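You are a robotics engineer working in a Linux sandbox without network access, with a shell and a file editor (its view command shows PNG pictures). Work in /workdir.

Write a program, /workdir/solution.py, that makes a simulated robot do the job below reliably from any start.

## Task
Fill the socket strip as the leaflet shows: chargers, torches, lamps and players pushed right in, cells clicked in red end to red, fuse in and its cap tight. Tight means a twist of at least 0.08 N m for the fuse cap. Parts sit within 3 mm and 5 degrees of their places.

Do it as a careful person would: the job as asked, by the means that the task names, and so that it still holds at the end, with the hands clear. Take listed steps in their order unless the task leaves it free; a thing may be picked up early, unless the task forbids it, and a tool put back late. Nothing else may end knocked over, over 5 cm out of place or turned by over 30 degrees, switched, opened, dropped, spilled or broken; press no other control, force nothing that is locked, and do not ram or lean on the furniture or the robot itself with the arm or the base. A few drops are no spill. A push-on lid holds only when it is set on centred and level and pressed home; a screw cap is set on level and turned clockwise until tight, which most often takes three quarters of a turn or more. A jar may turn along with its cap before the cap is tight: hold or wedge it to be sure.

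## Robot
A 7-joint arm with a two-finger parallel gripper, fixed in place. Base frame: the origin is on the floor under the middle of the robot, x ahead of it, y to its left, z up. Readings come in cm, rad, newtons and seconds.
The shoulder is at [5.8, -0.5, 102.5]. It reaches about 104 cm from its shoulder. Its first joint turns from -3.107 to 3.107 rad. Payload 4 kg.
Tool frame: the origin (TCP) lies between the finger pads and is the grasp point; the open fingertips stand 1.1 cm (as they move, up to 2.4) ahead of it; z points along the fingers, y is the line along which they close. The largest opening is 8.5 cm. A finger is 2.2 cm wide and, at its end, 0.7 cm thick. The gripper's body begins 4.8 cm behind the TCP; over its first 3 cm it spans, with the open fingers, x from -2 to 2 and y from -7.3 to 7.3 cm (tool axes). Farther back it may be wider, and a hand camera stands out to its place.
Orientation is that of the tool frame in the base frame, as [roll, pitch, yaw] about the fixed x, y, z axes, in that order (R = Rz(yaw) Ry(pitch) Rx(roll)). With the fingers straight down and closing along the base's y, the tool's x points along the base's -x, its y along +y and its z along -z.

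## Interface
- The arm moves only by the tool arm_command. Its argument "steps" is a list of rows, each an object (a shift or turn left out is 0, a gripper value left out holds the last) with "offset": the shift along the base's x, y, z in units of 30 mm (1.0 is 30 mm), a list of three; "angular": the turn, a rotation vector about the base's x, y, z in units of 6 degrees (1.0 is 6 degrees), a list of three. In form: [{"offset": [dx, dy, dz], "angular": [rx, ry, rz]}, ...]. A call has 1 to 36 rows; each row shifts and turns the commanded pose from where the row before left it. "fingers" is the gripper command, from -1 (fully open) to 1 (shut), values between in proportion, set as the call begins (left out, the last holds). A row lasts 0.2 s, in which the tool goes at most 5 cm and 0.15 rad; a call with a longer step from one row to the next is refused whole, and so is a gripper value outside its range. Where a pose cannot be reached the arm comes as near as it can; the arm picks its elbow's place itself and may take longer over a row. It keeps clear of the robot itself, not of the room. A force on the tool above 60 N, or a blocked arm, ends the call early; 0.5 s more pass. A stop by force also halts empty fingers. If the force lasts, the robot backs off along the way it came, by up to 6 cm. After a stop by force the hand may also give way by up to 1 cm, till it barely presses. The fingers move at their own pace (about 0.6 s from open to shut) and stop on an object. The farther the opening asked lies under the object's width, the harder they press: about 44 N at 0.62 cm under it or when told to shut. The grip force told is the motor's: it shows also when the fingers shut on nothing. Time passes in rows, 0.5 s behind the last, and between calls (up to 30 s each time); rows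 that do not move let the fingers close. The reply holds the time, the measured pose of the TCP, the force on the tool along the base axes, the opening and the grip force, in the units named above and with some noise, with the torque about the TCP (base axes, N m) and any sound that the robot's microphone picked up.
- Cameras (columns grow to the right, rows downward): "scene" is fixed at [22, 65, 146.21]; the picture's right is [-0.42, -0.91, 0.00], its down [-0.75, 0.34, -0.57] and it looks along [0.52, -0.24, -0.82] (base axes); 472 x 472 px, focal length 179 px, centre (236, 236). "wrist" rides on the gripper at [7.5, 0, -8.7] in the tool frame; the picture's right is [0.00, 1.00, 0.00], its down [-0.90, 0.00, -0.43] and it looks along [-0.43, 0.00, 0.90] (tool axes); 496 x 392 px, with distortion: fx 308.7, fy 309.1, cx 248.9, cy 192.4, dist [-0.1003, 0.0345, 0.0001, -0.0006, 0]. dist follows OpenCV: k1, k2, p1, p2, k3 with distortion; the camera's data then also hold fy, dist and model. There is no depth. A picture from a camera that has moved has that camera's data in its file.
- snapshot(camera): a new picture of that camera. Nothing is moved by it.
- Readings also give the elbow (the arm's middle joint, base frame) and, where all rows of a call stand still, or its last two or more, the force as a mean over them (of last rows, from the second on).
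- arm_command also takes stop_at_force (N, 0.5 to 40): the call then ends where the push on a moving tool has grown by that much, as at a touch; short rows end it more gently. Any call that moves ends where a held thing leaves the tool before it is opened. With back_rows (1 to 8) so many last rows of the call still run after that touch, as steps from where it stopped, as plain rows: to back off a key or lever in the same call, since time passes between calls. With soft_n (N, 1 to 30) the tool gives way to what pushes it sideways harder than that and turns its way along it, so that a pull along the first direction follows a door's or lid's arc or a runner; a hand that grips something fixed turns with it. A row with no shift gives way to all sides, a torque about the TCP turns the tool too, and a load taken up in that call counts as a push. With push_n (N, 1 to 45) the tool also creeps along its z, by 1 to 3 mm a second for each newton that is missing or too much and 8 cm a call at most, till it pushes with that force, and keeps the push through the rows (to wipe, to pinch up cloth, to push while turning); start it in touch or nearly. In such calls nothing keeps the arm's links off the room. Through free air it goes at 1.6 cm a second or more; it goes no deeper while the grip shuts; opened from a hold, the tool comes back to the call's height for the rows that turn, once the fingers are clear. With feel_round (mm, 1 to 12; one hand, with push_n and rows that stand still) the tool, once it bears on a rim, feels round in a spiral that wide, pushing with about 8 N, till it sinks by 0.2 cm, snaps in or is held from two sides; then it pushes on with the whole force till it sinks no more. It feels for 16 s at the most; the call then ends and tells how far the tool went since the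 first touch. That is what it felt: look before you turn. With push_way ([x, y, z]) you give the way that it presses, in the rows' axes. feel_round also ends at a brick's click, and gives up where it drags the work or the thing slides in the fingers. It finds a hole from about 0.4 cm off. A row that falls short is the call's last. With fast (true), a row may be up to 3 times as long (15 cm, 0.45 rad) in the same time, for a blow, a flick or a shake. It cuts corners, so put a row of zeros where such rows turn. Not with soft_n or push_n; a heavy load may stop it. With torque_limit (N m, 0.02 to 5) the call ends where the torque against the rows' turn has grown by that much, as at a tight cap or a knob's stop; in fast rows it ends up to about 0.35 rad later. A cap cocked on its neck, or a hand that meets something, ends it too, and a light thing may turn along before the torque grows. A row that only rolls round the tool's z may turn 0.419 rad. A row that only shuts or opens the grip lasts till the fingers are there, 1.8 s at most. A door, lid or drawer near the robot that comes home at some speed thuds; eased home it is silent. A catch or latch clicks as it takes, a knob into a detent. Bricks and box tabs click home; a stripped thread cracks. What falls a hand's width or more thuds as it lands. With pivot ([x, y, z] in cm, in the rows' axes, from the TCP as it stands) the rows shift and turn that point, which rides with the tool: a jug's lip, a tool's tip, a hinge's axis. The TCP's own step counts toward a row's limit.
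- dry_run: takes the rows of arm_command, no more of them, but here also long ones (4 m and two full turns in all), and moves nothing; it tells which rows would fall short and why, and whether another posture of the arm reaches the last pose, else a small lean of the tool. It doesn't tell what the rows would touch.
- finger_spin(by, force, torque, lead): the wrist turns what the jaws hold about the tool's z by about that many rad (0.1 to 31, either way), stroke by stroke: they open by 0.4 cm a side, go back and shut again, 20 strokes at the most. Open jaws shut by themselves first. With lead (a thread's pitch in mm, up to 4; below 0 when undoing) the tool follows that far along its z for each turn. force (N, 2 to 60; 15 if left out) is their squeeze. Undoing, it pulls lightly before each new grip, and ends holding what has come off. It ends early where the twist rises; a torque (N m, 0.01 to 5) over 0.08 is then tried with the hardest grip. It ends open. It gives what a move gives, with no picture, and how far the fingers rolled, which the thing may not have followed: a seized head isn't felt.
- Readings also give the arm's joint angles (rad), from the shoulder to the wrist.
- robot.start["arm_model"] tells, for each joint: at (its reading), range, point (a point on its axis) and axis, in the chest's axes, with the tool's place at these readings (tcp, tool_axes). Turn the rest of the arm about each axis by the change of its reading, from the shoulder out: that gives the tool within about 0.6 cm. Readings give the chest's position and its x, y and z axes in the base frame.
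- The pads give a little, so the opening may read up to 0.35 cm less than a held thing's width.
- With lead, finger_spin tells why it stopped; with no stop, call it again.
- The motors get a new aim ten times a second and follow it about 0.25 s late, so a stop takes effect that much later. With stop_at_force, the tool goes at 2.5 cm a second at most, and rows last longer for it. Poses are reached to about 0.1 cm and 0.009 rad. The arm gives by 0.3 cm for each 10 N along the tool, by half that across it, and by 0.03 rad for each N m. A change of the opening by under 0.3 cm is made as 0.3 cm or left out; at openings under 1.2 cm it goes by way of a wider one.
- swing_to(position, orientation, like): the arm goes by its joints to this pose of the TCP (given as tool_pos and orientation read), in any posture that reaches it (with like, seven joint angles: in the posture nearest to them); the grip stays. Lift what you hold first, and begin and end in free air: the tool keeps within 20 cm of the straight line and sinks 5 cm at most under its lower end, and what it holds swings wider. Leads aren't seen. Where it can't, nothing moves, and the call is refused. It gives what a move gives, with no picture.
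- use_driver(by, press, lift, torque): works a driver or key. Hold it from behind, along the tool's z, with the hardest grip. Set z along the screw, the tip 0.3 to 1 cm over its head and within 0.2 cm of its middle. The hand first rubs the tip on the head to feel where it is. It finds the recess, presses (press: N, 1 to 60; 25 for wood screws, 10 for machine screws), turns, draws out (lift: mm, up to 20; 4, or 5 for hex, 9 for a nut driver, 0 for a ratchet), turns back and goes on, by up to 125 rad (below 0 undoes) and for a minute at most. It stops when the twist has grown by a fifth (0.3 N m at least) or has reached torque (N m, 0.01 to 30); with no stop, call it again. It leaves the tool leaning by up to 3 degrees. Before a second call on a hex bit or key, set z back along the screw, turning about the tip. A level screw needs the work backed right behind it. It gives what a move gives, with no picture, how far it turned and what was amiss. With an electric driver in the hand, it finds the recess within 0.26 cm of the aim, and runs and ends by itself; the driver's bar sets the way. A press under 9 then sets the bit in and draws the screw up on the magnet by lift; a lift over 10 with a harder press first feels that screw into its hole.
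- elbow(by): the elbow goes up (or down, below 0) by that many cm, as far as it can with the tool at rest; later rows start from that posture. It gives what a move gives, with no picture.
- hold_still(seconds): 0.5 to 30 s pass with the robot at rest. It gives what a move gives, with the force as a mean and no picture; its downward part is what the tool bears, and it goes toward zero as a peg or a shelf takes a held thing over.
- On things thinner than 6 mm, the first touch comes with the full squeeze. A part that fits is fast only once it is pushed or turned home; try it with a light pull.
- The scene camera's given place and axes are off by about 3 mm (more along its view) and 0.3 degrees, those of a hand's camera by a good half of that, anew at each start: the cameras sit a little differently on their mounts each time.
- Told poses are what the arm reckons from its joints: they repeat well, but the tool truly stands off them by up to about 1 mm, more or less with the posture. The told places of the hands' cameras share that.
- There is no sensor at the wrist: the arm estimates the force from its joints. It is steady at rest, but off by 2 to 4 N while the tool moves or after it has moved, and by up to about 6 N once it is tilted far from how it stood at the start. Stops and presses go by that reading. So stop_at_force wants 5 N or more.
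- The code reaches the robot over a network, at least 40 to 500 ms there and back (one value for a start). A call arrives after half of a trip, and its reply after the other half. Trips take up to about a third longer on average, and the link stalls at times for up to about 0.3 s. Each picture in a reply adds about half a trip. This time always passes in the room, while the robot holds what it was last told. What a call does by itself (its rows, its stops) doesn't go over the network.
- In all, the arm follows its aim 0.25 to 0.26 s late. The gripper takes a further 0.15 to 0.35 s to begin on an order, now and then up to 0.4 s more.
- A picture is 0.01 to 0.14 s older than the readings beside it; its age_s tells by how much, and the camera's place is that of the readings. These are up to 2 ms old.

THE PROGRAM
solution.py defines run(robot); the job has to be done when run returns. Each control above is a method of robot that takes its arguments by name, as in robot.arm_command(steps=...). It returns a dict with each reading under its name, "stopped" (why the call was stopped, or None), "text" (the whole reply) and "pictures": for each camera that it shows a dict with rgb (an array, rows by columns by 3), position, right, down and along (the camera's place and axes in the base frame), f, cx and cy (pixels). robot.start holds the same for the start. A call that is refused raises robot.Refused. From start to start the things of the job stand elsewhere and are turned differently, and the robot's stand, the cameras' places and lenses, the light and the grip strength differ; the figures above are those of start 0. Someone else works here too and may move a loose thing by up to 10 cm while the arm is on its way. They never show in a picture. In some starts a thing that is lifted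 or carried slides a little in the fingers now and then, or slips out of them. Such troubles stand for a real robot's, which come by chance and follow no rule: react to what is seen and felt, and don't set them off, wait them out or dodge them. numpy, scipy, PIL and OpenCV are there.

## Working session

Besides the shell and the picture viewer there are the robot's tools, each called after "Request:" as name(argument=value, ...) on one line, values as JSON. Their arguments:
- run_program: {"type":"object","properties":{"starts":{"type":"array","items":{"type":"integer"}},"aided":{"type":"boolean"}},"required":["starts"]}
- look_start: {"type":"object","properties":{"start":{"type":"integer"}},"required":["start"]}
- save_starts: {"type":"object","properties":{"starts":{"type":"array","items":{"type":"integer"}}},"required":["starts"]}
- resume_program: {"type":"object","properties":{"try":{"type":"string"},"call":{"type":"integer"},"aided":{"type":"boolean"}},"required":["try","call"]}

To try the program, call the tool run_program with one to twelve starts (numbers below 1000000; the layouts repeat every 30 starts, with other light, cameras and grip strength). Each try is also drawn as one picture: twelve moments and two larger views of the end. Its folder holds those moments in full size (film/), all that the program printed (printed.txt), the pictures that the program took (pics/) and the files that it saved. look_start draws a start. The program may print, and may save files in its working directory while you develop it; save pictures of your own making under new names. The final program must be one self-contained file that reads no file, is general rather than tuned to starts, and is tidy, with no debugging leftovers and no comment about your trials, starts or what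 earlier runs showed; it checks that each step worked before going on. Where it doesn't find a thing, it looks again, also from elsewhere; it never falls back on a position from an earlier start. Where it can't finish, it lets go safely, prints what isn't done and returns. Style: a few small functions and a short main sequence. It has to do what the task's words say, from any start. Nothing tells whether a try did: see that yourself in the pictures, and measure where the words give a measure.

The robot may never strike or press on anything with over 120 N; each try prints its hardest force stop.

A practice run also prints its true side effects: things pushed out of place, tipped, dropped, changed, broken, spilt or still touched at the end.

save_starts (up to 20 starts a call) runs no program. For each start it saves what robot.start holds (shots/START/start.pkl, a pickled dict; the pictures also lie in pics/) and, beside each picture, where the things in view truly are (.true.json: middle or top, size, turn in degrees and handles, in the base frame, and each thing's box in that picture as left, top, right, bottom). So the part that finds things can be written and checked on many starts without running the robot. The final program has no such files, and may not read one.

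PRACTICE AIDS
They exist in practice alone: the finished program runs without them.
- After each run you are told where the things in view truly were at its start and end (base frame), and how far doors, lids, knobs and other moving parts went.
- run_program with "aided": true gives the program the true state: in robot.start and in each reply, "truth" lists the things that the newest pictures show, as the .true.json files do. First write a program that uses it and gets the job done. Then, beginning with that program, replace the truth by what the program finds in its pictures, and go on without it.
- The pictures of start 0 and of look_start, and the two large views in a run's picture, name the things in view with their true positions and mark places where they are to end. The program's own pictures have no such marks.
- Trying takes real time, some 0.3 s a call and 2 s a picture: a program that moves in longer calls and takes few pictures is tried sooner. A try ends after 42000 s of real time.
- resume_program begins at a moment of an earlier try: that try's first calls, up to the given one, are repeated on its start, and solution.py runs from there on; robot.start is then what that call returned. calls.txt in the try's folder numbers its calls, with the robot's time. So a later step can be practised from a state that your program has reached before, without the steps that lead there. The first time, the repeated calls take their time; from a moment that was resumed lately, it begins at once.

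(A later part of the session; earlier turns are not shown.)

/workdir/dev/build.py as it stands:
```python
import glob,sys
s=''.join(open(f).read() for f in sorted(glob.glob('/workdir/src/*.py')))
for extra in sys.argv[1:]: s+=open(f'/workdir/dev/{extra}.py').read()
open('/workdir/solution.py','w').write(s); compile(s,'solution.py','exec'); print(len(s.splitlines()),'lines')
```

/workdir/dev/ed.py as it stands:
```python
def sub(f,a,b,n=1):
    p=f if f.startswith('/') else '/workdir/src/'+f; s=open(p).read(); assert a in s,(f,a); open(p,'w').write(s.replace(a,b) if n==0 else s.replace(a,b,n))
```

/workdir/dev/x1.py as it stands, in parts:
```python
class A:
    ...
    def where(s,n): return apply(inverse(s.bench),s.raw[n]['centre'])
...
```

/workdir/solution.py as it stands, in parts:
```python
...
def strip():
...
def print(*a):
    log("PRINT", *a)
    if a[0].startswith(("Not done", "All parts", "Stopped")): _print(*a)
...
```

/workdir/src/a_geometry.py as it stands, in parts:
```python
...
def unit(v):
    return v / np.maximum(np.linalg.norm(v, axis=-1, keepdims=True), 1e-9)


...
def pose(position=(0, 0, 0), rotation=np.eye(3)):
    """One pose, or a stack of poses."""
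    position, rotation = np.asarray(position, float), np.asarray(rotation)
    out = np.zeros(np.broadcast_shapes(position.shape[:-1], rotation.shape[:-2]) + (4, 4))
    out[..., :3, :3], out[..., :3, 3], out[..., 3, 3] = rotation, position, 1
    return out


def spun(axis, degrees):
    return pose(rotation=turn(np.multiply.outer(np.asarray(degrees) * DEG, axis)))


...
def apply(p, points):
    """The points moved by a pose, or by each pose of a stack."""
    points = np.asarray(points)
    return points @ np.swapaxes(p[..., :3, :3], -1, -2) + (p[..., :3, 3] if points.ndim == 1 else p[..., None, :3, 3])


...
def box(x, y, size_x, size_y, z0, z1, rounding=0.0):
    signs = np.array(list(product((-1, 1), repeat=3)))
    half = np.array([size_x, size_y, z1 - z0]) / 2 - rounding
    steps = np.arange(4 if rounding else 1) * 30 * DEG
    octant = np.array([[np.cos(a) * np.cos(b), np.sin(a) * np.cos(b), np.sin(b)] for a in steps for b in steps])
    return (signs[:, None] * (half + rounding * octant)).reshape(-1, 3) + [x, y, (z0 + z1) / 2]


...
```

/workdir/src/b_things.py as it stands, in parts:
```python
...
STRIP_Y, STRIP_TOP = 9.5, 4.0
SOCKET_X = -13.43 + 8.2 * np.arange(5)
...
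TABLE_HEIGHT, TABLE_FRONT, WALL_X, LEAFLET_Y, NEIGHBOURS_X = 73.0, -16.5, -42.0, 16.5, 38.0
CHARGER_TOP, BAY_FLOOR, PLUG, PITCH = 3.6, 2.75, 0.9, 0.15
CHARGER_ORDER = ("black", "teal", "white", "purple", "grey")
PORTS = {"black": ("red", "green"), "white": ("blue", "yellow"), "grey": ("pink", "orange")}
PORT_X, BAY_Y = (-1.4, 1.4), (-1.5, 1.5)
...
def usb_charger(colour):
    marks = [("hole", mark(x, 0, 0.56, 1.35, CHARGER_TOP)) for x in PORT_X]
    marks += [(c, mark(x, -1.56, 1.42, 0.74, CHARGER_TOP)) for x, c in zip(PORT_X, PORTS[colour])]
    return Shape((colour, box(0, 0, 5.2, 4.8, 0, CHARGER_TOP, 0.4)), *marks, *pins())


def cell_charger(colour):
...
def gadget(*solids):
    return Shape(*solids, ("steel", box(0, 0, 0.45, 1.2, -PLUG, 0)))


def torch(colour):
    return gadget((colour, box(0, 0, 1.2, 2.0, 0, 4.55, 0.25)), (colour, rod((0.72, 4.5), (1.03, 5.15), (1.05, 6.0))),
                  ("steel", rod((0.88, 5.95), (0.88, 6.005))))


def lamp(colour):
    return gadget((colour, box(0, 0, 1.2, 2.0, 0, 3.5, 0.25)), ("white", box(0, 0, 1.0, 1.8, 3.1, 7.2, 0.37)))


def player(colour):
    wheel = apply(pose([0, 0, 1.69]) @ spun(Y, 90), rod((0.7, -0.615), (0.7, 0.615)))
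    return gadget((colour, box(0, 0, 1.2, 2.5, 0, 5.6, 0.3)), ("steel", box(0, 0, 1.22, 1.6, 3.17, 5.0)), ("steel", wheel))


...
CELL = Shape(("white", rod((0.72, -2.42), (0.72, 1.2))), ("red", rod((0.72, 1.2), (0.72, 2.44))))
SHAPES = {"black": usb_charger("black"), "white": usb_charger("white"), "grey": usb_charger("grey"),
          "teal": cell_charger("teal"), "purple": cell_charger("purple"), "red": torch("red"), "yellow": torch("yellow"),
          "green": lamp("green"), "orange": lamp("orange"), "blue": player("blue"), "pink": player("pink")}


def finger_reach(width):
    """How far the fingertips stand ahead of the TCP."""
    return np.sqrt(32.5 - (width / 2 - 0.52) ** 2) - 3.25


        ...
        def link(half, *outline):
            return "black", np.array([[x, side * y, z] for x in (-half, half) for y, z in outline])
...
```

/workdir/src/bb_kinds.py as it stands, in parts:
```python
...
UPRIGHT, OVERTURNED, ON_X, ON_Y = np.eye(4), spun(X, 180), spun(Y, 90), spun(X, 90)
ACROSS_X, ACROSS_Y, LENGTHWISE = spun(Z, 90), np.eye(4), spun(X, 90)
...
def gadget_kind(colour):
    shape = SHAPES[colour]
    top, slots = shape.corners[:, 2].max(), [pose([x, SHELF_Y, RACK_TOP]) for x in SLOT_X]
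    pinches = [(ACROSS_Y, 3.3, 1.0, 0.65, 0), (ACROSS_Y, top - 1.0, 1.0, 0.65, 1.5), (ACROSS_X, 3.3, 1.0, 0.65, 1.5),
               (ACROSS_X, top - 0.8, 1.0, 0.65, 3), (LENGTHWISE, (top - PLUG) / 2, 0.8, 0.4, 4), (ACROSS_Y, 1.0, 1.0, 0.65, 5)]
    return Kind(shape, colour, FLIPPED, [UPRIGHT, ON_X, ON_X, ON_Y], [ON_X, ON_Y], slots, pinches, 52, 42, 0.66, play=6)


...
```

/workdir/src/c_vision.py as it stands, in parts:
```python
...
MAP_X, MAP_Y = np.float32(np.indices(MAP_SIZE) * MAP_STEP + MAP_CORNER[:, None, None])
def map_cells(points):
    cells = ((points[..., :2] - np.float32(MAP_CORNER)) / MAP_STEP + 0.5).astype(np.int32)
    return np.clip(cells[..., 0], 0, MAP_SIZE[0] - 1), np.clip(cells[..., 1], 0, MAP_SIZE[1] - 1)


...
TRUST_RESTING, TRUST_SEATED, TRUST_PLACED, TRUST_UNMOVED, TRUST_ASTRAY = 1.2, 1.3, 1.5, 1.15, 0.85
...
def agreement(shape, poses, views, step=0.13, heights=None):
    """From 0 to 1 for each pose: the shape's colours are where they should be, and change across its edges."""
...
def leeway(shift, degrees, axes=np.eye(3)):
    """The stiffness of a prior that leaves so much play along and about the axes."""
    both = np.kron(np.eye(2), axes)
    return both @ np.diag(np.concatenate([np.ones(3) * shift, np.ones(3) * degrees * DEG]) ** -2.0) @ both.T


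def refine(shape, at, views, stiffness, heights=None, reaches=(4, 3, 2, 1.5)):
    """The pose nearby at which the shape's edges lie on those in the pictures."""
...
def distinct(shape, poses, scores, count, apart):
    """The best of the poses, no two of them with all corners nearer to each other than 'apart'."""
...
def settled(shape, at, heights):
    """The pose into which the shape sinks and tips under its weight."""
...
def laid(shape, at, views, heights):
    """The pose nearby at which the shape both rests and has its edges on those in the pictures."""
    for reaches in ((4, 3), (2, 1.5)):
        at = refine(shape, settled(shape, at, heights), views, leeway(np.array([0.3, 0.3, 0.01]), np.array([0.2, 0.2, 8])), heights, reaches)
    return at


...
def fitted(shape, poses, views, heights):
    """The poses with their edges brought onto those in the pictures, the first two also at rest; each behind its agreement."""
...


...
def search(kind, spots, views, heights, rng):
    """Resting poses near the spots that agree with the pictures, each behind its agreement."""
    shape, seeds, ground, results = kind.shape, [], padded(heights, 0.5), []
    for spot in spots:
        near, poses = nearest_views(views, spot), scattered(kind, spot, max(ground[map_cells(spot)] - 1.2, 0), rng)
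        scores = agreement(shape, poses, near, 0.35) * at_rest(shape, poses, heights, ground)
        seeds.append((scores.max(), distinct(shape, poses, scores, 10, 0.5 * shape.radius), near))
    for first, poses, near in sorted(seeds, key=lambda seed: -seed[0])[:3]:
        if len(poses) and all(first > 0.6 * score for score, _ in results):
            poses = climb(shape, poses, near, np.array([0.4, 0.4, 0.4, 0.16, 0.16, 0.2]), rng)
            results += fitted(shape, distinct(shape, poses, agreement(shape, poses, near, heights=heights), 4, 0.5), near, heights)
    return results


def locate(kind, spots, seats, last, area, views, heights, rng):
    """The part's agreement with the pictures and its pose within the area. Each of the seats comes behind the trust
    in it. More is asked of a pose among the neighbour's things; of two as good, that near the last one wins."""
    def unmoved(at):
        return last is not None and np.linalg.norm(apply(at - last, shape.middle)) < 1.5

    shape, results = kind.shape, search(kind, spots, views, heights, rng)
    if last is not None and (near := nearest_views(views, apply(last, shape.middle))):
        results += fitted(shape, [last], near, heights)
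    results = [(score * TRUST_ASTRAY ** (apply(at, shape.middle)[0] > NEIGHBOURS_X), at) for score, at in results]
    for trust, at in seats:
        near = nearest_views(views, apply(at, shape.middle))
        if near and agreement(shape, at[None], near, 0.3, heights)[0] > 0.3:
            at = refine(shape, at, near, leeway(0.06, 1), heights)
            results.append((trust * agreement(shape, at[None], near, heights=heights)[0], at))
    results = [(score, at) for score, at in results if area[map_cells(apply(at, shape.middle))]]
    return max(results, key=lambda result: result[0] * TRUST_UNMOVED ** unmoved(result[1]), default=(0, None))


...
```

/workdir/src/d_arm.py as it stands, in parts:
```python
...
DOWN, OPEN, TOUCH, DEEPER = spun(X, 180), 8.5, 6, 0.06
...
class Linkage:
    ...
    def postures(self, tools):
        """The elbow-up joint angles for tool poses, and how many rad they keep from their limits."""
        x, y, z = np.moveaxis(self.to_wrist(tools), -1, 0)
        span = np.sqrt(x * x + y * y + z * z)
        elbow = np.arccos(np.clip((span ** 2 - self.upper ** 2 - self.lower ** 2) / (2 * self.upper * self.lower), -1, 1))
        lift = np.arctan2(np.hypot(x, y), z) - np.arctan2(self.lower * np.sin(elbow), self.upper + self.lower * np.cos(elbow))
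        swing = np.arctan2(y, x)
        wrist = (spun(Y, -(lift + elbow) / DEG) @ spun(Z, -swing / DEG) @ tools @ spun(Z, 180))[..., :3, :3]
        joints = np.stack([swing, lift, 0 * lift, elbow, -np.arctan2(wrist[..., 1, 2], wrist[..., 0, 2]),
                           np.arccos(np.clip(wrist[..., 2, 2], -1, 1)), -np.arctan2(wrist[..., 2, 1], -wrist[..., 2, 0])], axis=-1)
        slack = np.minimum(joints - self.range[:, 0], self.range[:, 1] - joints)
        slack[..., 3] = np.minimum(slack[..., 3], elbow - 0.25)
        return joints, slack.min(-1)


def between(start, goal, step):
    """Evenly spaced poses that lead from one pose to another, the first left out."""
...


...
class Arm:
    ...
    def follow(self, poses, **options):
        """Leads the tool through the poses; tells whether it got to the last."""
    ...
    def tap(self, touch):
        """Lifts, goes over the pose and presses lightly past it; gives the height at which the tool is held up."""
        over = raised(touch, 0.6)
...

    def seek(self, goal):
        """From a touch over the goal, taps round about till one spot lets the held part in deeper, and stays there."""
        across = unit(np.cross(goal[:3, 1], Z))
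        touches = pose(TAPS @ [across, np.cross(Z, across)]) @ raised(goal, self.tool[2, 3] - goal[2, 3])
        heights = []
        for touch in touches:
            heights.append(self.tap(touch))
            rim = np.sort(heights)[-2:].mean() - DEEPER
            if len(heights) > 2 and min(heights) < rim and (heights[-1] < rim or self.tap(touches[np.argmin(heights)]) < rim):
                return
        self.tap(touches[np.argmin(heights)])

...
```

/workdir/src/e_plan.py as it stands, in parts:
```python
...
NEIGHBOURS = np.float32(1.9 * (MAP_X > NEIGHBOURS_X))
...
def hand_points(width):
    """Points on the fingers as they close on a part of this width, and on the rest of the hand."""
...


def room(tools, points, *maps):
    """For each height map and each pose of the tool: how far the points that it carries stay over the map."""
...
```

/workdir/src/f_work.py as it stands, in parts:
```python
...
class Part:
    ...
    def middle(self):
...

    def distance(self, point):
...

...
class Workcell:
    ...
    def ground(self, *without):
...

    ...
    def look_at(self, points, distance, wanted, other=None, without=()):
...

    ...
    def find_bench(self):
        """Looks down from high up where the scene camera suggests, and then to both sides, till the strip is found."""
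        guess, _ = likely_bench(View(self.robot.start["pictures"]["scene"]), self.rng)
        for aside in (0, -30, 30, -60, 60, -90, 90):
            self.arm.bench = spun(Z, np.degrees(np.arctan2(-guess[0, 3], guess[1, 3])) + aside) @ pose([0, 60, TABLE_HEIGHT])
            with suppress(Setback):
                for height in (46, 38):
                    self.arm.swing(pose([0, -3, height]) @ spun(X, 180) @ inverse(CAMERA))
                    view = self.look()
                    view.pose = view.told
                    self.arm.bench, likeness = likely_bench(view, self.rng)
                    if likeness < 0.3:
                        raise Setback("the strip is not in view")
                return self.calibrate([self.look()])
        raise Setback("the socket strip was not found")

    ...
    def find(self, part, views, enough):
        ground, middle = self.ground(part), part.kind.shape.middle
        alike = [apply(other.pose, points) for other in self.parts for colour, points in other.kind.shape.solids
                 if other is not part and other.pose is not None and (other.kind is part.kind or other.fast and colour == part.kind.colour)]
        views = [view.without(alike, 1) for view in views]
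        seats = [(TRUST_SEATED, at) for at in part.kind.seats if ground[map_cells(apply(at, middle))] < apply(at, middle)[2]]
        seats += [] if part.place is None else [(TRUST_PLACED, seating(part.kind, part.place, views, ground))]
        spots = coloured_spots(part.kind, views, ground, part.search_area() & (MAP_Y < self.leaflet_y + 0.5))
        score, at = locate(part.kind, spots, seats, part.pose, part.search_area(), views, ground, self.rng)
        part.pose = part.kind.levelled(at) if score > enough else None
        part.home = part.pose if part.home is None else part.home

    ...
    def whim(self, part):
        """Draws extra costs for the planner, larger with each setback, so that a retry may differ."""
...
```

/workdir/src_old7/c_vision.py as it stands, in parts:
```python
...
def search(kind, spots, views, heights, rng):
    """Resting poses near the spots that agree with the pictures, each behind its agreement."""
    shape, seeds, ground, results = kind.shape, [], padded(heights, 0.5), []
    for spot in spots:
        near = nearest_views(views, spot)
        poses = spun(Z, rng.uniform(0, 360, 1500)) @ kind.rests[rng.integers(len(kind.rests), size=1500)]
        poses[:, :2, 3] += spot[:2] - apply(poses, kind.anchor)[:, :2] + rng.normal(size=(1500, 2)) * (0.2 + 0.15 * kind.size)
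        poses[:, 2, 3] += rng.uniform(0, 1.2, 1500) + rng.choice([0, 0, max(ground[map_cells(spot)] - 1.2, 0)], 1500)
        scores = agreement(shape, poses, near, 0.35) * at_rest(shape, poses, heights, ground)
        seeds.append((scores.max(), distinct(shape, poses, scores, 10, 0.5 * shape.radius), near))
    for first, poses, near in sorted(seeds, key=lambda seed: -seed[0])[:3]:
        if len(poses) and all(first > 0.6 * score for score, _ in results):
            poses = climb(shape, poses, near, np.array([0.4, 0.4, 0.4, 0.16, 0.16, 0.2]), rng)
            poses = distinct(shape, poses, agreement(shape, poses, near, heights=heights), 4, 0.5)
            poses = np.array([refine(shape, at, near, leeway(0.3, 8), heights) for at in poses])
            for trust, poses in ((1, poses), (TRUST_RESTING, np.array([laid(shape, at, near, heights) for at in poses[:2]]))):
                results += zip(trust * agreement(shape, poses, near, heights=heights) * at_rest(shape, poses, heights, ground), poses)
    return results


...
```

```bash
cd /workdir && python dev/build.py && (python -m pyflakes solution.py 2>&1 | head; awk 'length>130' solution.py | wc -l; awk '{print length}' solution.py | sort -n | tail -3); ls pics | head -80
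```

```text
1722 lines
python3.13: No module named pyflakes
12
140
141
142
a.png
b.png
m0.png
m1.png
```

```bash
cd /workdir && python - <<'E'
import ast,re,collections
s=open('solution.py').read(); t=ast.parse(s)
loads=collections.Counter(n.id for n in ast.walk(t) if isinstance(n,ast.Name) and isinstance(n.ctx,ast.Load))
attrs=collections.Counter(n.attr for n in ast.walk(t) if isinstance(n,ast.Attribute) and isinstance(n.ctx,ast.Load))
for n in t.body:
    if isinstance(n,(ast.FunctionDef,ast.ClassDef)) and not loads[n.name]: print('unused def',n.name)
    if isinstance(n,ast.Assign):
        for x in ast.walk(n):
            if isinstance(x,ast.Name) and isinstance(x.ctx,ast.Store) and not loads[x.id]: print('unused',x.id)
    if isinstance(n,(ast.Import,ast.ImportFrom)):
        for a in n.names:
            if not loads[a.asname or a.name]: print('unused import',a.name)
    if isinstance(n,ast.ClassDef):
        for m in n.body:
            if isinstance(m,ast.FunctionDef) and not attrs[m.name] and not m.name.startswith('__'): print('unused method',n.name,m.name)
for n in ast.walk(t):
    if isinstance(n,ast.Attribute) and isinstance(n.ctx,ast.Store) and not attrs[n.attr]: print('attr never read',n.attr)
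    if isinstance(n,ast.FunctionDef):
        L={x.id for x in ast.walk(n) if isinstance(x,ast.Name) and isinstance(x.ctx,ast.Load)}
        for x in ast.walk(n):
            if isinstance(x,ast.Name) and isinstance(x.ctx,ast.Store) and x.id not in L and x.id!='_': print('local unused',n.name,x.id)
            if isinstance(x,ast.arg) and x.arg not in L and x.arg!='self': print('arg unused',n.name,x.arg)
        if n.end_lineno-n.lineno>24: print('long',n.name,n.end_lineno-n.lineno)
L=s.splitlines(); print(sum(len(l)>120 for l in L))
for i,l in enumerate(L):
    if len(l)>120: print(i+1,len(l),l.strip()[:60])
E
```

```text
unused def run
long edge_misses 26
long screw_on 27
46
155 121 rows.append((a[i] + (b - a)[i] * share[:, None], unit(b - a)
229 125 solids += [(colour, box(x, y + side, 0.6, 0.28, BAY_FLOOR - 
249 123 return gadget((colour, box(0, 0, 1.2, 2.5, 0, 5.6, 0.3)), ("
282 121 "teal": cell_charger("teal"), "purple": cell_charger("purple
298 133 link(0.8, (inner + 0.6, tip - 0.4), (inner + 1.2, tip - 1.0)
343 126 firm, width = (round(2 * abs(y[(abs(x) < 1.1 + rim) & (z < r
345 121 rows.append((tips @ pose(-Z * finger_reach(width)), width, c
372 127 (ACROSS_X, top - 0.8, 1.0, 0.65, 3), (LENGTHWISE, (top - PLU
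481 123 lens = np.array([[picture["f"], 0, picture["cx"]], [0, pictu
645 129 grid = np.float32(np.moveaxis(np.mgrid[WALL_X:50:step, TABLE
686 141 at = refine(shape, settled(shape, at, heights), views, leewa
695 127 """The poses with their edges brought onto those in the pict
705 126 poses = spun(Z, rng.uniform(0, 360, count)) @ pose(rotation=
706 123 poses[:, :2, 3] += spot[:2] - apply(poses, kind.anchor)[:, :
707 133 poses[:, 2, 3] += rng.uniform(0, 1.2, count) + rng.choice([0
721 131 results += fitted(shape, distinct(shape, poses, agreement(sh
749 122 scores, amiss = agreement(kind.shape, poses, views, heights=
877 122 elbow = np.arccos(np.clip((span ** 2 - self.upper ** 2 - sel
878 126 lift = np.arctan2(np.hypot(x, y), z) - np.arctan2(self.lower
882 131 np.arccos(np.clip(wrist[..., 2, 2], -1, 1)), -np.arctan2(wri
976 125 return self.call(self.robot.swing_to, goal, position=goal[:3
989 122 return self.follow(np.concatenate([between(self.aim, near, 0
1006 126 if len(heights) > 2 and min(heights) < rim and (heights[-1] 
1097 123 """The cost of each pose of the hand round a part; infinite 
1098 129 leans, slants = np.degrees(np.arccos(-tools[:, 2, 2].clip(-1
1099 142 costs = np.where((leans < lean + self.leniency) & (slants < 
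1103 132 for points, maps, penalties in zip(hand_points(width), (self
1156 121 """The grasp (the tool's pose, the part's pose in the hand, 
1187 122 """The first and last pose of the shut fingers in a stroke t
1199 132 if not len(starts) or room(slide[None], body, ground)[0, 0] 
1203 130 options.append((costs.min() + length / 3 + 25 * (not free) +
1262 132 return np.concatenate([between(a, b, 2.6) for a, b in zip([a
1316 122 return np.max([self.ground(*without), NEIGHBOURS, 2 * (MAP_Y
1359 125 self.arm.bench = spun(Z, np.degrees(np.arctan2(-guess[0, 3],
1381 121 """Looks along the bench for all parts that are not in yet; 
1398 140 if other is not part and other.pose is not None and (other.k
1400 125 seats = [(TRUST_SEATED, at) for at in part.kind.seats if gro
1422 128 views.append(self.look_at(points, 19, spun(Z, yaw) @ DOWN @ 
1515 123 """Pushes the part in. A plug that is in its hole but takes 
1537 128 torque. The open hand comes back from beyond a stroke's star
1601 124 """The goals that are ready for the part, those first that l
1603 139 free = [at for at, host in part.goals if host in ready and n
1635 122 """For a part that the hand cannot get at: moves the nearest
1636 128 near = [other for other in self.parts if other.place is None
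1698 126 sockets = {colour: pose([x + 0.07 * (colour in PORTS), STRIP
1701 136 bays = [(sockets[host] @ pose([-0.1, y, BAY_FLOOR + 0.72]) @
```

```bash
cd /workdir && awk 'length>120 {print FILENAME":"FNR": "$0}' src/*.py
```

```text
src/a_geometry.py:155:             rows.append((a[i] + (b - a)[i] * share[:, None], unit(b - a)[i], left[i], right[i], np.full(len(i), number)))
src/b_things.py:34:         solids += [(colour, box(x, y + side, 0.6, 0.28, BAY_FLOOR - 0.2, 3.53)) for x in (-1.9, 1.9) for side in (-0.9, 0.9)]
src/b_things.py:54:     return gadget((colour, box(0, 0, 1.2, 2.5, 0, 5.6, 0.3)), ("steel", box(0, 0, 1.22, 1.6, 3.17, 5.0)), ("steel", wheel))
src/b_things.py:87:           "teal": cell_charger("teal"), "purple": cell_charger("purple"), "red": torch("red"), "yellow": torch("yellow"),
src/b_things.py:103:                    link(0.8, (inner + 0.6, tip - 0.4), (inner + 1.2, tip - 1.0), (inner + 1.6, tip - 3.8), (inner + 0.6, tip - 3.8)),
src/bb_kinds.py:35:                 firm, width = (round(2 * abs(y[(abs(x) < 1.1 + rim) & (z < rim)]).max(initial=0), 1) for rim in (-0.15, 0.15))
src/bb_kinds.py:37:                     rows.append((tips @ pose(-Z * finger_reach(width)), width, cost + 3 * (1 - deep) + 0.7 * abs(aside)))
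src/bb_kinds.py:64:                (ACROSS_X, top - 0.8, 1.0, 0.65, 3), (LENGTHWISE, (top - PLUG) / 2, 0.8, 0.4, 4), (ACROSS_Y, 1.0, 1.0, 0.65, 5)]
src/c_vision.py:96:         lens = np.array([[picture["f"], 0, picture["cx"]], [0, picture.get("fy", picture["f"]), picture["cy"]], [0, 0, 1]])
src/c_vision.py:260:     grid = np.float32(np.moveaxis(np.mgrid[WALL_X:50:step, TABLE_FRONT:MAP_Y[area].max():step, step + 0.1:12:1.7 * step], 0, -1))
src/c_vision.py:301:         at = refine(shape, settled(shape, at, heights), views, leeway(np.array([0.3, 0.3, 0.01]), np.array([0.2, 0.2, 8])), heights, reaches)
src/c_vision.py:310:     """The poses with their edges brought onto those in the pictures, the first two also at rest; each behind its agreement."""
src/c_vision.py:320:     poses = spun(Z, rng.uniform(0, 360, count)) @ pose(rotation=leans) @ kind.rests[rng.integers(len(kind.rests), size=count)]
src/c_vision.py:321:     poses[:, :2, 3] += spot[:2] - apply(poses, kind.anchor)[:, :2] + rng.normal(size=(count, 2)) * (0.2 + 0.15 * kind.size)
src/c_vision.py:322:     poses[:, 2, 3] += rng.uniform(0, 1.2, count) + rng.choice([0, 0, level], count) - apply(poses, kind.shape.corners)[..., 2].min(1)
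src/c_vision.py:336:             results += fitted(shape, distinct(shape, poses, agreement(shape, poses, near, heights=heights), 4, 0.5), near, heights)
src/c_vision.py:364:     scores, amiss = agreement(kind.shape, poses, views, heights=heights), (lifts > 0.3) | (np.hypot(about_x, about_y) > 3)
src/d_arm.py:47:         elbow = np.arccos(np.clip((span ** 2 - self.upper ** 2 - self.lower ** 2) / (2 * self.upper * self.lower), -1, 1))
src/d_arm.py:48:         lift = np.arctan2(np.hypot(x, y), z) - np.arctan2(self.lower * np.sin(elbow), self.upper + self.lower * np.cos(elbow))
src/d_arm.py:52:                            np.arccos(np.clip(wrist[..., 2, 2], -1, 1)), -np.arctan2(wrist[..., 2, 1], -wrist[..., 2, 0])], axis=-1)
src/d_arm.py:146:         return self.call(self.robot.swing_to, goal, position=goal[:3, 3].tolist(), like=self.link.postures(goal)[0].tolist(),
src/d_arm.py:159:         return self.follow(np.concatenate([between(self.aim, near, 0.5), between(near, goal, 0.17)]), stop_at_force=TOUCH)
src/d_arm.py:176:             if len(heights) > 2 and min(heights) < rim and (heights[-1] < rim or self.tap(touches[np.argmin(heights)]) < rim):
src/e_plan.py:71:         """The cost of each pose of the hand round a part; infinite where it leans too far, is out of reach or collides."""
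src/e_plan.py:72:         leans, slants = np.degrees(np.arccos(-tools[:, 2, 2].clip(-1, 1))), np.degrees(np.arcsin(abs(tools[:, 2, 1]).clip(0, 1)))
src/e_plan.py:73:         costs = np.where((leans < lean + self.leniency) & (slants < 33 + self.leniency), 5 * (leans / lean) ** 2 + (slants / 15) ** 2, np.inf)
src/e_plan.py:77:             for points, maps, penalties in zip(hand_points(width), (self.maps[:3], self.maps[2:]), ((np.inf, 3, 1), (np.inf, 1.5))):
src/e_plan.py:130:         """The grasp (the tool's pose, the part's pose in the hand, its width) and where to put the part: at its goal or,
src/e_plan.py:161:         """The first and last pose of the shut fingers in a stroke that slides the part, best to where it can be taken."""
src/e_plan.py:173:                 if not len(starts) or room(slide[None], body, ground)[0, 0] < -0.2 or middle[1] + way[1] * length < TABLE_FRONT + 2:
src/e_plan.py:177:                 options.append((costs.min() + length / 3 + 25 * (not free) + whim(1)[0], start, pose(way * (length + 1)) @ start))
src/e_plan.py:236:     return np.concatenate([between(a, b, 2.6) for a, b in zip([arm.aim, *path], [*path, goal]) if not np.allclose(a, b)] + [[goal]])
src/f_work.py:54:         return np.max([self.ground(*without), NEIGHBOURS, 2 * (MAP_Y - self.leaflet_y)], axis=0).clip(self.unknown_height)
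src/f_work.py:97:             self.arm.bench = spun(Z, np.degrees(np.arctan2(-guess[0, 3], guess[1, 3])) + aside) @ pose([0, 60, TABLE_HEIGHT])
src/f_work.py:119:         """Looks along the bench for all parts that are not in yet; if one is missing, also over and behind the strip."""
src/f_work.py:136:                  if other is not part and other.pose is not None and (other.kind is part.kind or other.fast and colour == part.kind.colour)]
src/f_work.py:138:         seats = [(TRUST_SEATED, at) for at in part.kind.seats if ground[map_cells(apply(at, middle))] < apply(at, middle)[2]]
src/f_work.py:160:                 views.append(self.look_at(points, 19, spun(Z, yaw) @ DOWN @ spun(X, roll), views[0] if views else None, [part]))
src/f_work.py:253:         """Pushes the part in. A plug that is in its hole but takes more than the pads' friction is left standing there."""
src/f_work.py:275:         torque. The open hand comes back from beyond a stroke's start, so that the wrist's friction is not taken for a twist."""
src/f_work.py:339:         """The goals that are ready for the part, those first that lie on the side of the strip where it lay on the tray."""
src/f_work.py:341:         free = [at for at, host in part.goals if host in ready and not any(other.place is at for other in self.parts if other is not part)]
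src/f_work.py:373:         """For a part that the hand cannot get at: moves the nearest loose part away, or if that is no help, shoves it."""
src/f_work.py:374:         near = [other for other in self.parts if other.place is None and other is not part and other.distance(part.middle) < 10]
src/f_work.py:436:     sockets = {colour: pose([x + 0.07 * (colour in PORTS), STRIP_Y, STRIP_TOP]) for colour, x in zip(CHARGER_ORDER, SOCKET_X)}
src/f_work.py:439:     bays = [(sockets[host] @ pose([-0.1, y, BAY_FLOOR + 0.72]) @ ON_X, f"{host} charger") for host in ("teal", "purple") for y in BAY_Y]
```

```bash
cd /workdir && cp solution.py /tmp/before.py && python - <<'E'
import sys,re,glob; sys.path.insert(0,'dev')
from ed import sub
# by hand
sub('b_things.py','''    return gadget((colour, box(0, 0, 1.2, 2.5, 0, 5.6, 0.3)), ("steel", box(0, 0, 1.22, 1.6, 3.17, 5.0)), ("steel", wheel))''',
'''    screen = box(0, 0, 1.22, 1.6, 3.17, 5.0)
    return gadget((colour, box(0, 0, 1.2, 2.5, 0, 5.6, 0.3)), ("steel", screen), ("steel", wheel))''')
sub('b_things.py','''SHAPES = {"black": usb_charger("black"), "white": usb_charger("white"), "grey": usb_charger("grey"),
          "teal": cell_charger("teal"), "purple": cell_charger("purple"), "red": torch("red"), "yellow": torch("yellow"),
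          "green": lamp("green"), "orange": lamp("orange"), "blue": player("blue"), "pink": player("pink")}''',
'''SHAPES = {"black": usb_charger("black"), "white": usb_charger("white"), "grey": usb_charger("grey"),
          "teal": cell_charger("teal"), "purple": cell_charger("purple"),
          "red": torch("red"), "yellow": torch("yellow"), "green": lamp("green"), "orange": lamp("orange"),
          "blue": player("blue"), "pink": player("pink")}''')
sub('bb_kinds.py','''    pinches = [(ACROSS_Y, 3.3, 1.0, 0.65, 0), (ACROSS_Y, top - 1.0, 1.0, 0.65, 1.5), (ACROSS_X, 3.3, 1.0, 0.65, 1.5),
               (ACROSS_X, top - 0.8, 1.0, 0.65, 3), (LENGTHWISE, (top - PLUG) / 2, 0.8, 0.4, 4), (ACROSS_Y, 1.0, 1.0, 0.65, 5)]''',
'''    pinches = [(ACROSS_Y, 3.3, 1.0, 0.65, 0), (ACROSS_Y, top - 1.0, 1.0, 0.65, 1.5),
               (ACROSS_X, 3.3, 1.0, 0.65, 1.5), (ACROSS_X, top - 0.8, 1.0, 0.65, 3),
               (LENGTHWISE, (top - PLUG) / 2, 0.8, 0.4, 4), (ACROSS_Y, 1.0, 1.0, 0.65, 5)]''')
sub('bb_kinds.py','''                    rows.append((tips @ pose(-Z * finger_reach(width)), width, cost + 3 * (1 - deep) + 0.7 * abs(aside)))''',
'''                    tool = tips @ pose(-Z * finger_reach(width))
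                    rows.append((tool, width, cost + 3 * (1 - deep) + 0.7 * abs(aside)))''')
sub('c_vision.py','''        lens = np.array([[picture["f"], 0, picture["cx"]], [0, picture.get("fy", picture["f"]), picture["cy"]], [0, 0, 1]])''',
'''        fx, fy = picture["f"], picture.get("fy", picture["f"])
        lens = np.array([[fx, 0, picture["cx"]], [0, fy, picture["cy"]], [0, 0, 1]])''')
sub('c_vision.py','''    grid = np.float32(np.moveaxis(np.mgrid[WALL_X:50:step, TABLE_FRONT:MAP_Y[area].max():step, step + 0.1:12:1.7 * step], 0, -1))''',
'''    grid = np.mgrid[WALL_X:50:step, TABLE_FRONT:MAP_Y[area].max():step, step + 0.1:12:1.7 * step]
    grid = np.float32(np.moveaxis(grid, 0, -1))''')
sub('c_vision.py','''    for reaches in ((4, 3), (2, 1.5)):
        at = refine(shape, settled(shape, at, heights), views, leeway(np.array([0.3, 0.3, 0.01]), np.array([0.2, 0.2, 8])), heights, reaches)''',
'''    level = leeway(np.array([0.3, 0.3, 0.01]), np.array([0.2, 0.2, 8]))
    for reaches in ((4, 3), (2, 1.5)):
        at = refine(shape, settled(shape, at, heights), views, level, heights, reaches)''')
sub('c_vision.py','''"""The poses with their edges brought onto those in the pictures, the first two also at rest; each behind its agreement."""''',
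'''"""Pairs of agreement and pose: the poses refined on the pictures' edges, the first two also laid to rest."""''')
sub('c_vision.py','''"""Resting poses near the spots that agree with the pictures, each behind its agreement."""''','''"""Pairs of agreement and pose: resting poses near the spots that agree with the pictures."""''')
sub('c_vision.py','''    """The part's agreement with the pictures and its pose within the area. Each of the seats comes behind the trust
    in it. More is asked''','''    """The part's agreement with the pictures and its pose within the area. The seats are pairs of trust and pose.
    More is asked''')
sub('c_vision.py','''    poses = spun(Z, rng.uniform(0, 360, count)) @ pose(rotation=leans) @ kind.rests[rng.integers(len(kind.rests), size=count)]
    poses[:, :2, 3] += spot[:2] - apply(poses, kind.anchor)[:, :2] + rng.normal(size=(count, 2)) * (0.2 + 0.15 * kind.size)
    poses[:, 2, 3] += rng.uniform(0, 1.2, count) + rng.choice([0, 0, level], count) - apply(poses, kind.shape.corners)[..., 2].min(1)''',
'''    turns = spun(Z, rng.uniform(0, 360, count)) @ pose(rotation=leans)
    poses = turns @ kind.rests[rng.integers(len(kind.rests), size=count)]
    middles = spot[:2] + rng.normal(size=(count, 2)) * (0.2 + 0.15 * kind.size)
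    bottoms = rng.uniform(0, 1.2, count) + rng.choice([0, 0, level], count)
    poses[:, :2, 3] += middles - apply(poses, kind.anchor)[:, :2]
    poses[:, 2, 3] += bottoms - apply(poses, kind.shape.corners)[..., 2].min(1)''')
sub('c_vision.py','''            results += fitted(shape, distinct(shape, poses, agreement(shape, poses, near, heights=heights), 4, 0.5), near, heights)''',
'''            poses = distinct(shape, poses, agreement(shape, poses, near, heights=heights), 4, 0.5)
            results += fitted(shape, poses, near, heights)''')
sub('c_vision.py','''    scores, amiss = agreement(kind.shape, poses, views, heights=heights), (lifts > 0.3) | (np.hypot(about_x, about_y) > 3)''',
'''    scores = agreement(kind.shape, poses, views, heights=heights)
    amiss = (lifts > 0.3) | (np.hypot(about_x, about_y) > 3)''')
sub('d_arm.py','''        span = np.sqrt(x * x + y * y + z * z)
        elbow = np.arccos(np.clip((span ** 2 - self.upper ** 2 - self.lower ** 2) / (2 * self.upper * self.lower), -1, 1))
        lift = np.arctan2(np.hypot(x, y), z) - np.arctan2(self.lower * np.sin(elbow), self.upper + self.lower * np.cos(elbow))
''','''        span, upper, lower = np.sqrt(x * x + y * y + z * z), self.upper, self.lower
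        elbow = np.arccos(np.clip((span ** 2 - upper ** 2 - lower ** 2) / (2 * upper * lower), -1, 1))
        lift = np.arctan2(np.hypot(x, y), z) - np.arctan2(lower * np.sin(elbow), upper + lower * np.cos(elbow))
''')
sub('d_arm.py','''        joints = np.stack([swing, lift, 0 * lift, elbow, -np.arctan2(wrist[..., 1, 2], wrist[..., 0, 2]),
                           np.arccos(np.clip(wrist[..., 2, 2], -1, 1)), -np.arctan2(wrist[..., 2, 1], -wrist[..., 2, 0])], axis=-1)''',
'''        sideways, bend = -np.arctan2(wrist[..., 1, 2], wrist[..., 0, 2]), np.arccos(np.clip(wrist[..., 2, 2], -1, 1))
        spin = -np.arctan2(wrist[..., 2, 1], -wrist[..., 2, 0])
        joints = np.stack([swing, lift, 0 * lift, elbow, sideways, bend, spin], axis=-1)''')
sub('d_arm.py','''position=goal[:3, 3].tolist(), like=self.link.postures(goal)[0].tolist(),
                         orientation=Rotation.from_matrix(goal[:3, :3]).as_euler("xyz").tolist())''','''position=goal[:3, 3].tolist(),
                         orientation=Rotation.from_matrix(goal[:3, :3]).as_euler("xyz").tolist(),
                         like=self.link.postures(goal)[0].tolist())''')
sub('d_arm.py','''        return self.follow(np.concatenate([between(self.aim, near, 0.5), between(near, goal, 0.17)]), stop_at_force=TOUCH)''',
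'''        path = np.concatenate([between(self.aim, near, 0.5), between(near, goal, 0.17)])
        return self.follow(path, stop_at_force=TOUCH)''')
sub('d_arm.py','''            rim = np.sort(heights)[-2:].mean() - DEEPER
            if len(heights) > 2 and min(heights) < rim and (heights[-1] < rim or self.tap(touches[np.argmin(heights)]) < rim):
                return
        self.tap(touches[np.argmin(heights)])''','''            rim, deepest = np.sort(heights)[-2:].mean() - DEEPER, touches[np.argmin(heights)]
            if len(heights) > 2 and min(heights) < rim and (heights[-1] < rim or self.tap(deepest) < rim):
                return
        self.tap(deepest)''')
sub('e_plan.py','''"""The cost of each pose of the hand round a part; infinite where it leans too far, is out of reach or collides."""
        leans, slants = np.degrees(np.arccos(-tools[:, 2, 2].clip(-1, 1))), np.degrees(np.arcsin(abs(tools[:, 2, 1]).clip(0, 1)))
        costs = np.where((leans < lean + self.leniency) & (slants < 33 + self.leniency), 5 * (leans / lean) ** 2 + (slants / 15) ** 2, np.inf)''',
'''"""The cost of each pose of the hand round a part; infinite if it leans too far, is out of reach or collides."""
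        leans = np.degrees(np.arccos(-tools[:, 2, 2].clip(-1, 1)))
        slants = np.degrees(np.arcsin(abs(tools[:, 2, 1]).clip(0, 1)))
        allowed = (leans < lean + self.leniency) & (slants < 33 + self.leniency)
        costs = np.where(allowed, 5 * (leans / lean) ** 2 + (slants / 15) ** 2, np.inf)''')
sub('e_plan.py','''            for points, maps, penalties in zip(hand_points(width), (self.maps[:3], self.maps[2:]), ((np.inf, 3, 1), (np.inf, 1.5))):''',
'''            tips, rest = hand_points(width)
            for points, maps, penalties in (tips, self.maps[:3], (np.inf, 3, 1)), (rest, self.maps[2:], (np.inf, 1.5)):''')
sub('e_plan.py','''and where to put the part: at its goal or,
        if no one grasp''','''and where to put the part: at its goal
        or, if no one grasp''')
sub('e_plan.py','''"""The first and last pose of the shut fingers in a stroke that slides the part, best to where it can be taken."""''','''"""The first and last pose of the shut fingers as they slide the part, best to where it can be taken."""''')
sub('e_plan.py','''                if not len(starts) or room(slide[None], body, ground)[0, 0] < -0.2 or middle[1] + way[1] * length < TABLE_FRONT + 2:''',
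'''                blocked = room(slide[None], body, ground)[0, 0] < -0.2
                if not len(starts) or blocked or middle[1] + way[1] * length < TABLE_FRONT + 2:''')
sub('e_plan.py','''                options.append((costs.min() + length / 3 + 25 * (not free) + whim(1)[0], start, pose(way * (length + 1)) @ start))''',
'''                cost = costs.min() + length / 3 + 25 * (not free) + whim(1)[0]
                options.append((cost, start, pose(way * (length + 1)) @ start))''')
sub('e_plan.py','''    return np.concatenate([between(a, b, 2.6) for a, b in zip([arm.aim, *path], [*path, goal]) if not np.allclose(a, b)] + [[goal]])''',
'''    legs = [between(a, b, 2.6) for a, b in zip([arm.aim, *path], [*path, goal]) if not np.allclose(a, b)]
    return np.concatenate([*legs, [goal]])''')
sub('f_work.py','''        return np.max([self.ground(*without), NEIGHBOURS, 2 * (MAP_Y - self.leaflet_y)], axis=0).clip(self.unknown_height)''',
'''        sheet = 2 * (MAP_Y - self.leaflet_y)
        return np.max([self.ground(*without), NEIGHBOURS, sheet], axis=0).clip(self.unknown_height)''')
sub('f_work.py','''        for aside in (0, -30, 30, -60, 60, -90, 90):
            self.arm.bench = spun(Z, np.degrees(np.arctan2(-guess[0, 3], guess[1, 3])) + aside) @ pose([0, 60, TABLE_HEIGHT])''',
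'''        bearing = np.degrees(np.arctan2(-guess[0, 3], guess[1, 3]))
        for aside in (0, -30, 30, -60, 60, -90, 90):
            self.arm.bench = spun(Z, bearing + aside) @ pose([0, 60, TABLE_HEIGHT])''')
sub('f_work.py','''"""Looks along the bench for all parts that are not in yet; if one is missing, also over and behind the strip."""''','''"""Looks along the bench for the parts that are not in yet; if one is missing, also behind the strip."""''')
sub('f_work.py','''        alike = [apply(other.pose, points) for other in self.parts for colour, points in other.kind.shape.solids
                 if other is not part and other.pose is not None and (other.kind is part.kind or other.fast and colour == part.kind.colour)]''',
'''        others = [other for other in self.parts if other is not part and other.pose is not None]
        alike = [apply(other.pose, points) for other in others for colour, points in other.kind.shape.solids
                 if other.kind is part.kind or other.fast and colour == part.kind.colour]''')
sub('f_work.py','''        seats = [(TRUST_SEATED, at) for at in part.kind.seats if ground[map_cells(apply(at, middle))] < apply(at, middle)[2]]''',
'''        seats = [(TRUST_SEATED, at) for at in part.kind.seats
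                 if ground[map_cells(apply(at, middle))] < apply(at, middle)[2]]''')
sub('f_work.py','''                views.append(self.look_at(points, 19, spun(Z, yaw) @ DOWN @ spun(X, roll), views[0] if views else None, [part]))''',
'''                wanted = spun(Z, yaw) @ DOWN @ spun(X, roll)
                views.append(self.look_at(points, 19, wanted, views[0] if views else None, [part]))''')
sub('f_work.py','''"""Pushes the part in. A plug that is in its hole but takes more than the pads' friction is left standing there."""''','''"""Pushes the part in. A plug that is in its hole but takes more than the pads can hold is left standing."""''')
sub('f_work.py','''        torque. The open hand comes back from beyond a stroke's start, so that the wrist's friction is not taken for a twist."""''',
'''        torque. The open hand comes back from beyond a stroke's start, so that the wrist's friction is not taken for
        a twist."""''')
sub('f_work.py','''"""The goals that are ready for the part, those first that lie on the side of the strip where it lay on the tray."""''','''"""The goals that are ready for the part; first those on the side that matches its side of the tray."""''')
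sub('f_work.py','''        free = [at for at, host in part.goals if host in ready and not any(other.place is at for other in self.parts if other is not part)]''',
'''        taken = [other.place for other in self.parts if other is not part]
        free = [at for at, host in part.goals if host in ready and not any(place is at for place in taken)]''')
sub('f_work.py','''"""For a part that the hand cannot get at: moves the nearest loose part away, or if that is no help, shoves it."""
        near = [other for other in self.parts if other.place is None and other is not part and other.distance(part.middle) < 10]''',
'''"""For a part that the hand cannot get at: moves its nearest neighbour away or, if that is no help, the part."""
        near = [other for other in self.parts
                if other.place is None and other is not part and other.distance(part.middle) < 10]''')
sub('f_work.py','''    sockets = {colour: pose([x + 0.07 * (colour in PORTS), STRIP_Y, STRIP_TOP]) for colour, x in zip(CHARGER_ORDER, SOCKET_X)}''',
'''    sockets = {colour: pose([x + 0.07 * (colour in PORTS), STRIP_Y, STRIP_TOP])
               for colour, x in zip(CHARGER_ORDER, SOCKET_X)}''')
sub('f_work.py','''@ ON_X, f"{host} charger") for host in ("teal", "purple") for y in BAY_Y]''','''@ ON_X, f"{host} charger")
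            for host in ("teal", "purple") for y in BAY_Y]''')
sub('a_geometry.py','''            rows.append((a[i] + (b - a)[i] * share[:, None], unit(b - a)[i], left[i], right[i], np.full(len(i), number)))''',
'''            points = a[i] + (b - a)[i] * share[:, None]
            rows.append((points, unit(b - a)[i], left[i], right[i], np.full(len(i), number)))''')
sub('b_things.py',''' BAY_FLOOR - 0.2, 3.53)) for x in (-1.9, 1.9) for side''',''' BAY_FLOOR - 0.2, 3.53))
                   for x in (-1.9, 1.9) for side''')
sub('b_things.py','''(inner + 1.2, tip - 1.0), (inner + 1.6, tip - 3.8), (inner + 0.6, tip - 3.8)),''','''(inner + 1.2, tip - 1.0), (inner + 1.6, tip - 3.8),
                        (inner + 0.6, tip - 3.8)),''')
sub('bb_kinds.py','''.max(initial=0), 1) for rim in (-0.15, 0.15))''','''.max(initial=0), 1)
                               for rim in (-0.15, 0.15))''')
E
awk 'length>120 {print FILENAME":"FNR": "$0}' src/*.py; python dev/build.py; cat dev/ptest.py | head -30
```

```text
1757 lines
exec(open('/workdir/dev/layouts.py').read().split("if __name__")[0])
from multiprocessing import Pool
def layout(i,flip):
    B,T=things(i); steps=leaflet(); c=Workcell(Fake(i),[p for s in steps for p in s]); c.arm.bench=B; c.unknown_height=0
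    T.setdefault('fuse cap',(np.array([28.0,-8.5,1.85]),0,0))
    for p in c.parts:
        k=p.kind; mid=k.shape.middle
        if p.name=='fuse': p.pose=k.seats[0]; continue
        if p.name.startswith('cell'): p.pose=k.levelled(k.seats[2*int(p.name[-1])-2+flip]); p.home=p.pose; continue
        ce,t,y=next(v for n,v in T.items() if n.startswith('fuse cap' if p.name=='fuse cap' else p.name.split()[0]))
        if 'torch' in p.name and t>45: R=spun(Z,y+180*(1-flip))@spun(Y,t)
        elif t>45: R=spun(Z,y)@spun(X,t*(1-2*flip))
        else: R=spun(Z,y)@spun(X,t*(1-2*flip))
        p.pose=k.levelled(pose(ce)@R@pose(-mid))
    return c,steps
def desc(at): return "l%.0f/s%.0f"%(angle(at[:3,2],-Z),abs(90-angle(at[:3,1],Z)))
def sim(a):
    i,flip,pat=a; c,steps=layout(i,flip); out=[]
    for step in steps:
        for p in sorted(step,key=lambda p:p.toppled()+2*('lamp' in p.name)):
            goal=c.goals(p)[0]; s=''; top=p.toppled() and 'cell' not in p.name
            if re.search(pat,p.name) and (top or not flip):
                for n in range(5):
                    try: (tool,_,w),place=Planner(c.arm,p.kind,c.obstacles(p)).first_move(p.pose,goal,np.zeros)
                    except Setback as e:
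                        s+=' NOWAY'; near=sorted([o for o in c.parts if not o.done and o is not p],key=lambda o:np.linalg.norm(o.middle-p.middle))[:3]
                        for k in (1,2,3):
                            try: Planner(c.arm,p.kind,c.obstacles(p,*near[:k])).first_move(p.pose,goal,np.zeros); s+='(ok without %s)'%[o.name for o in near[:k]]; break
                            except Setback: pass
                        break
```

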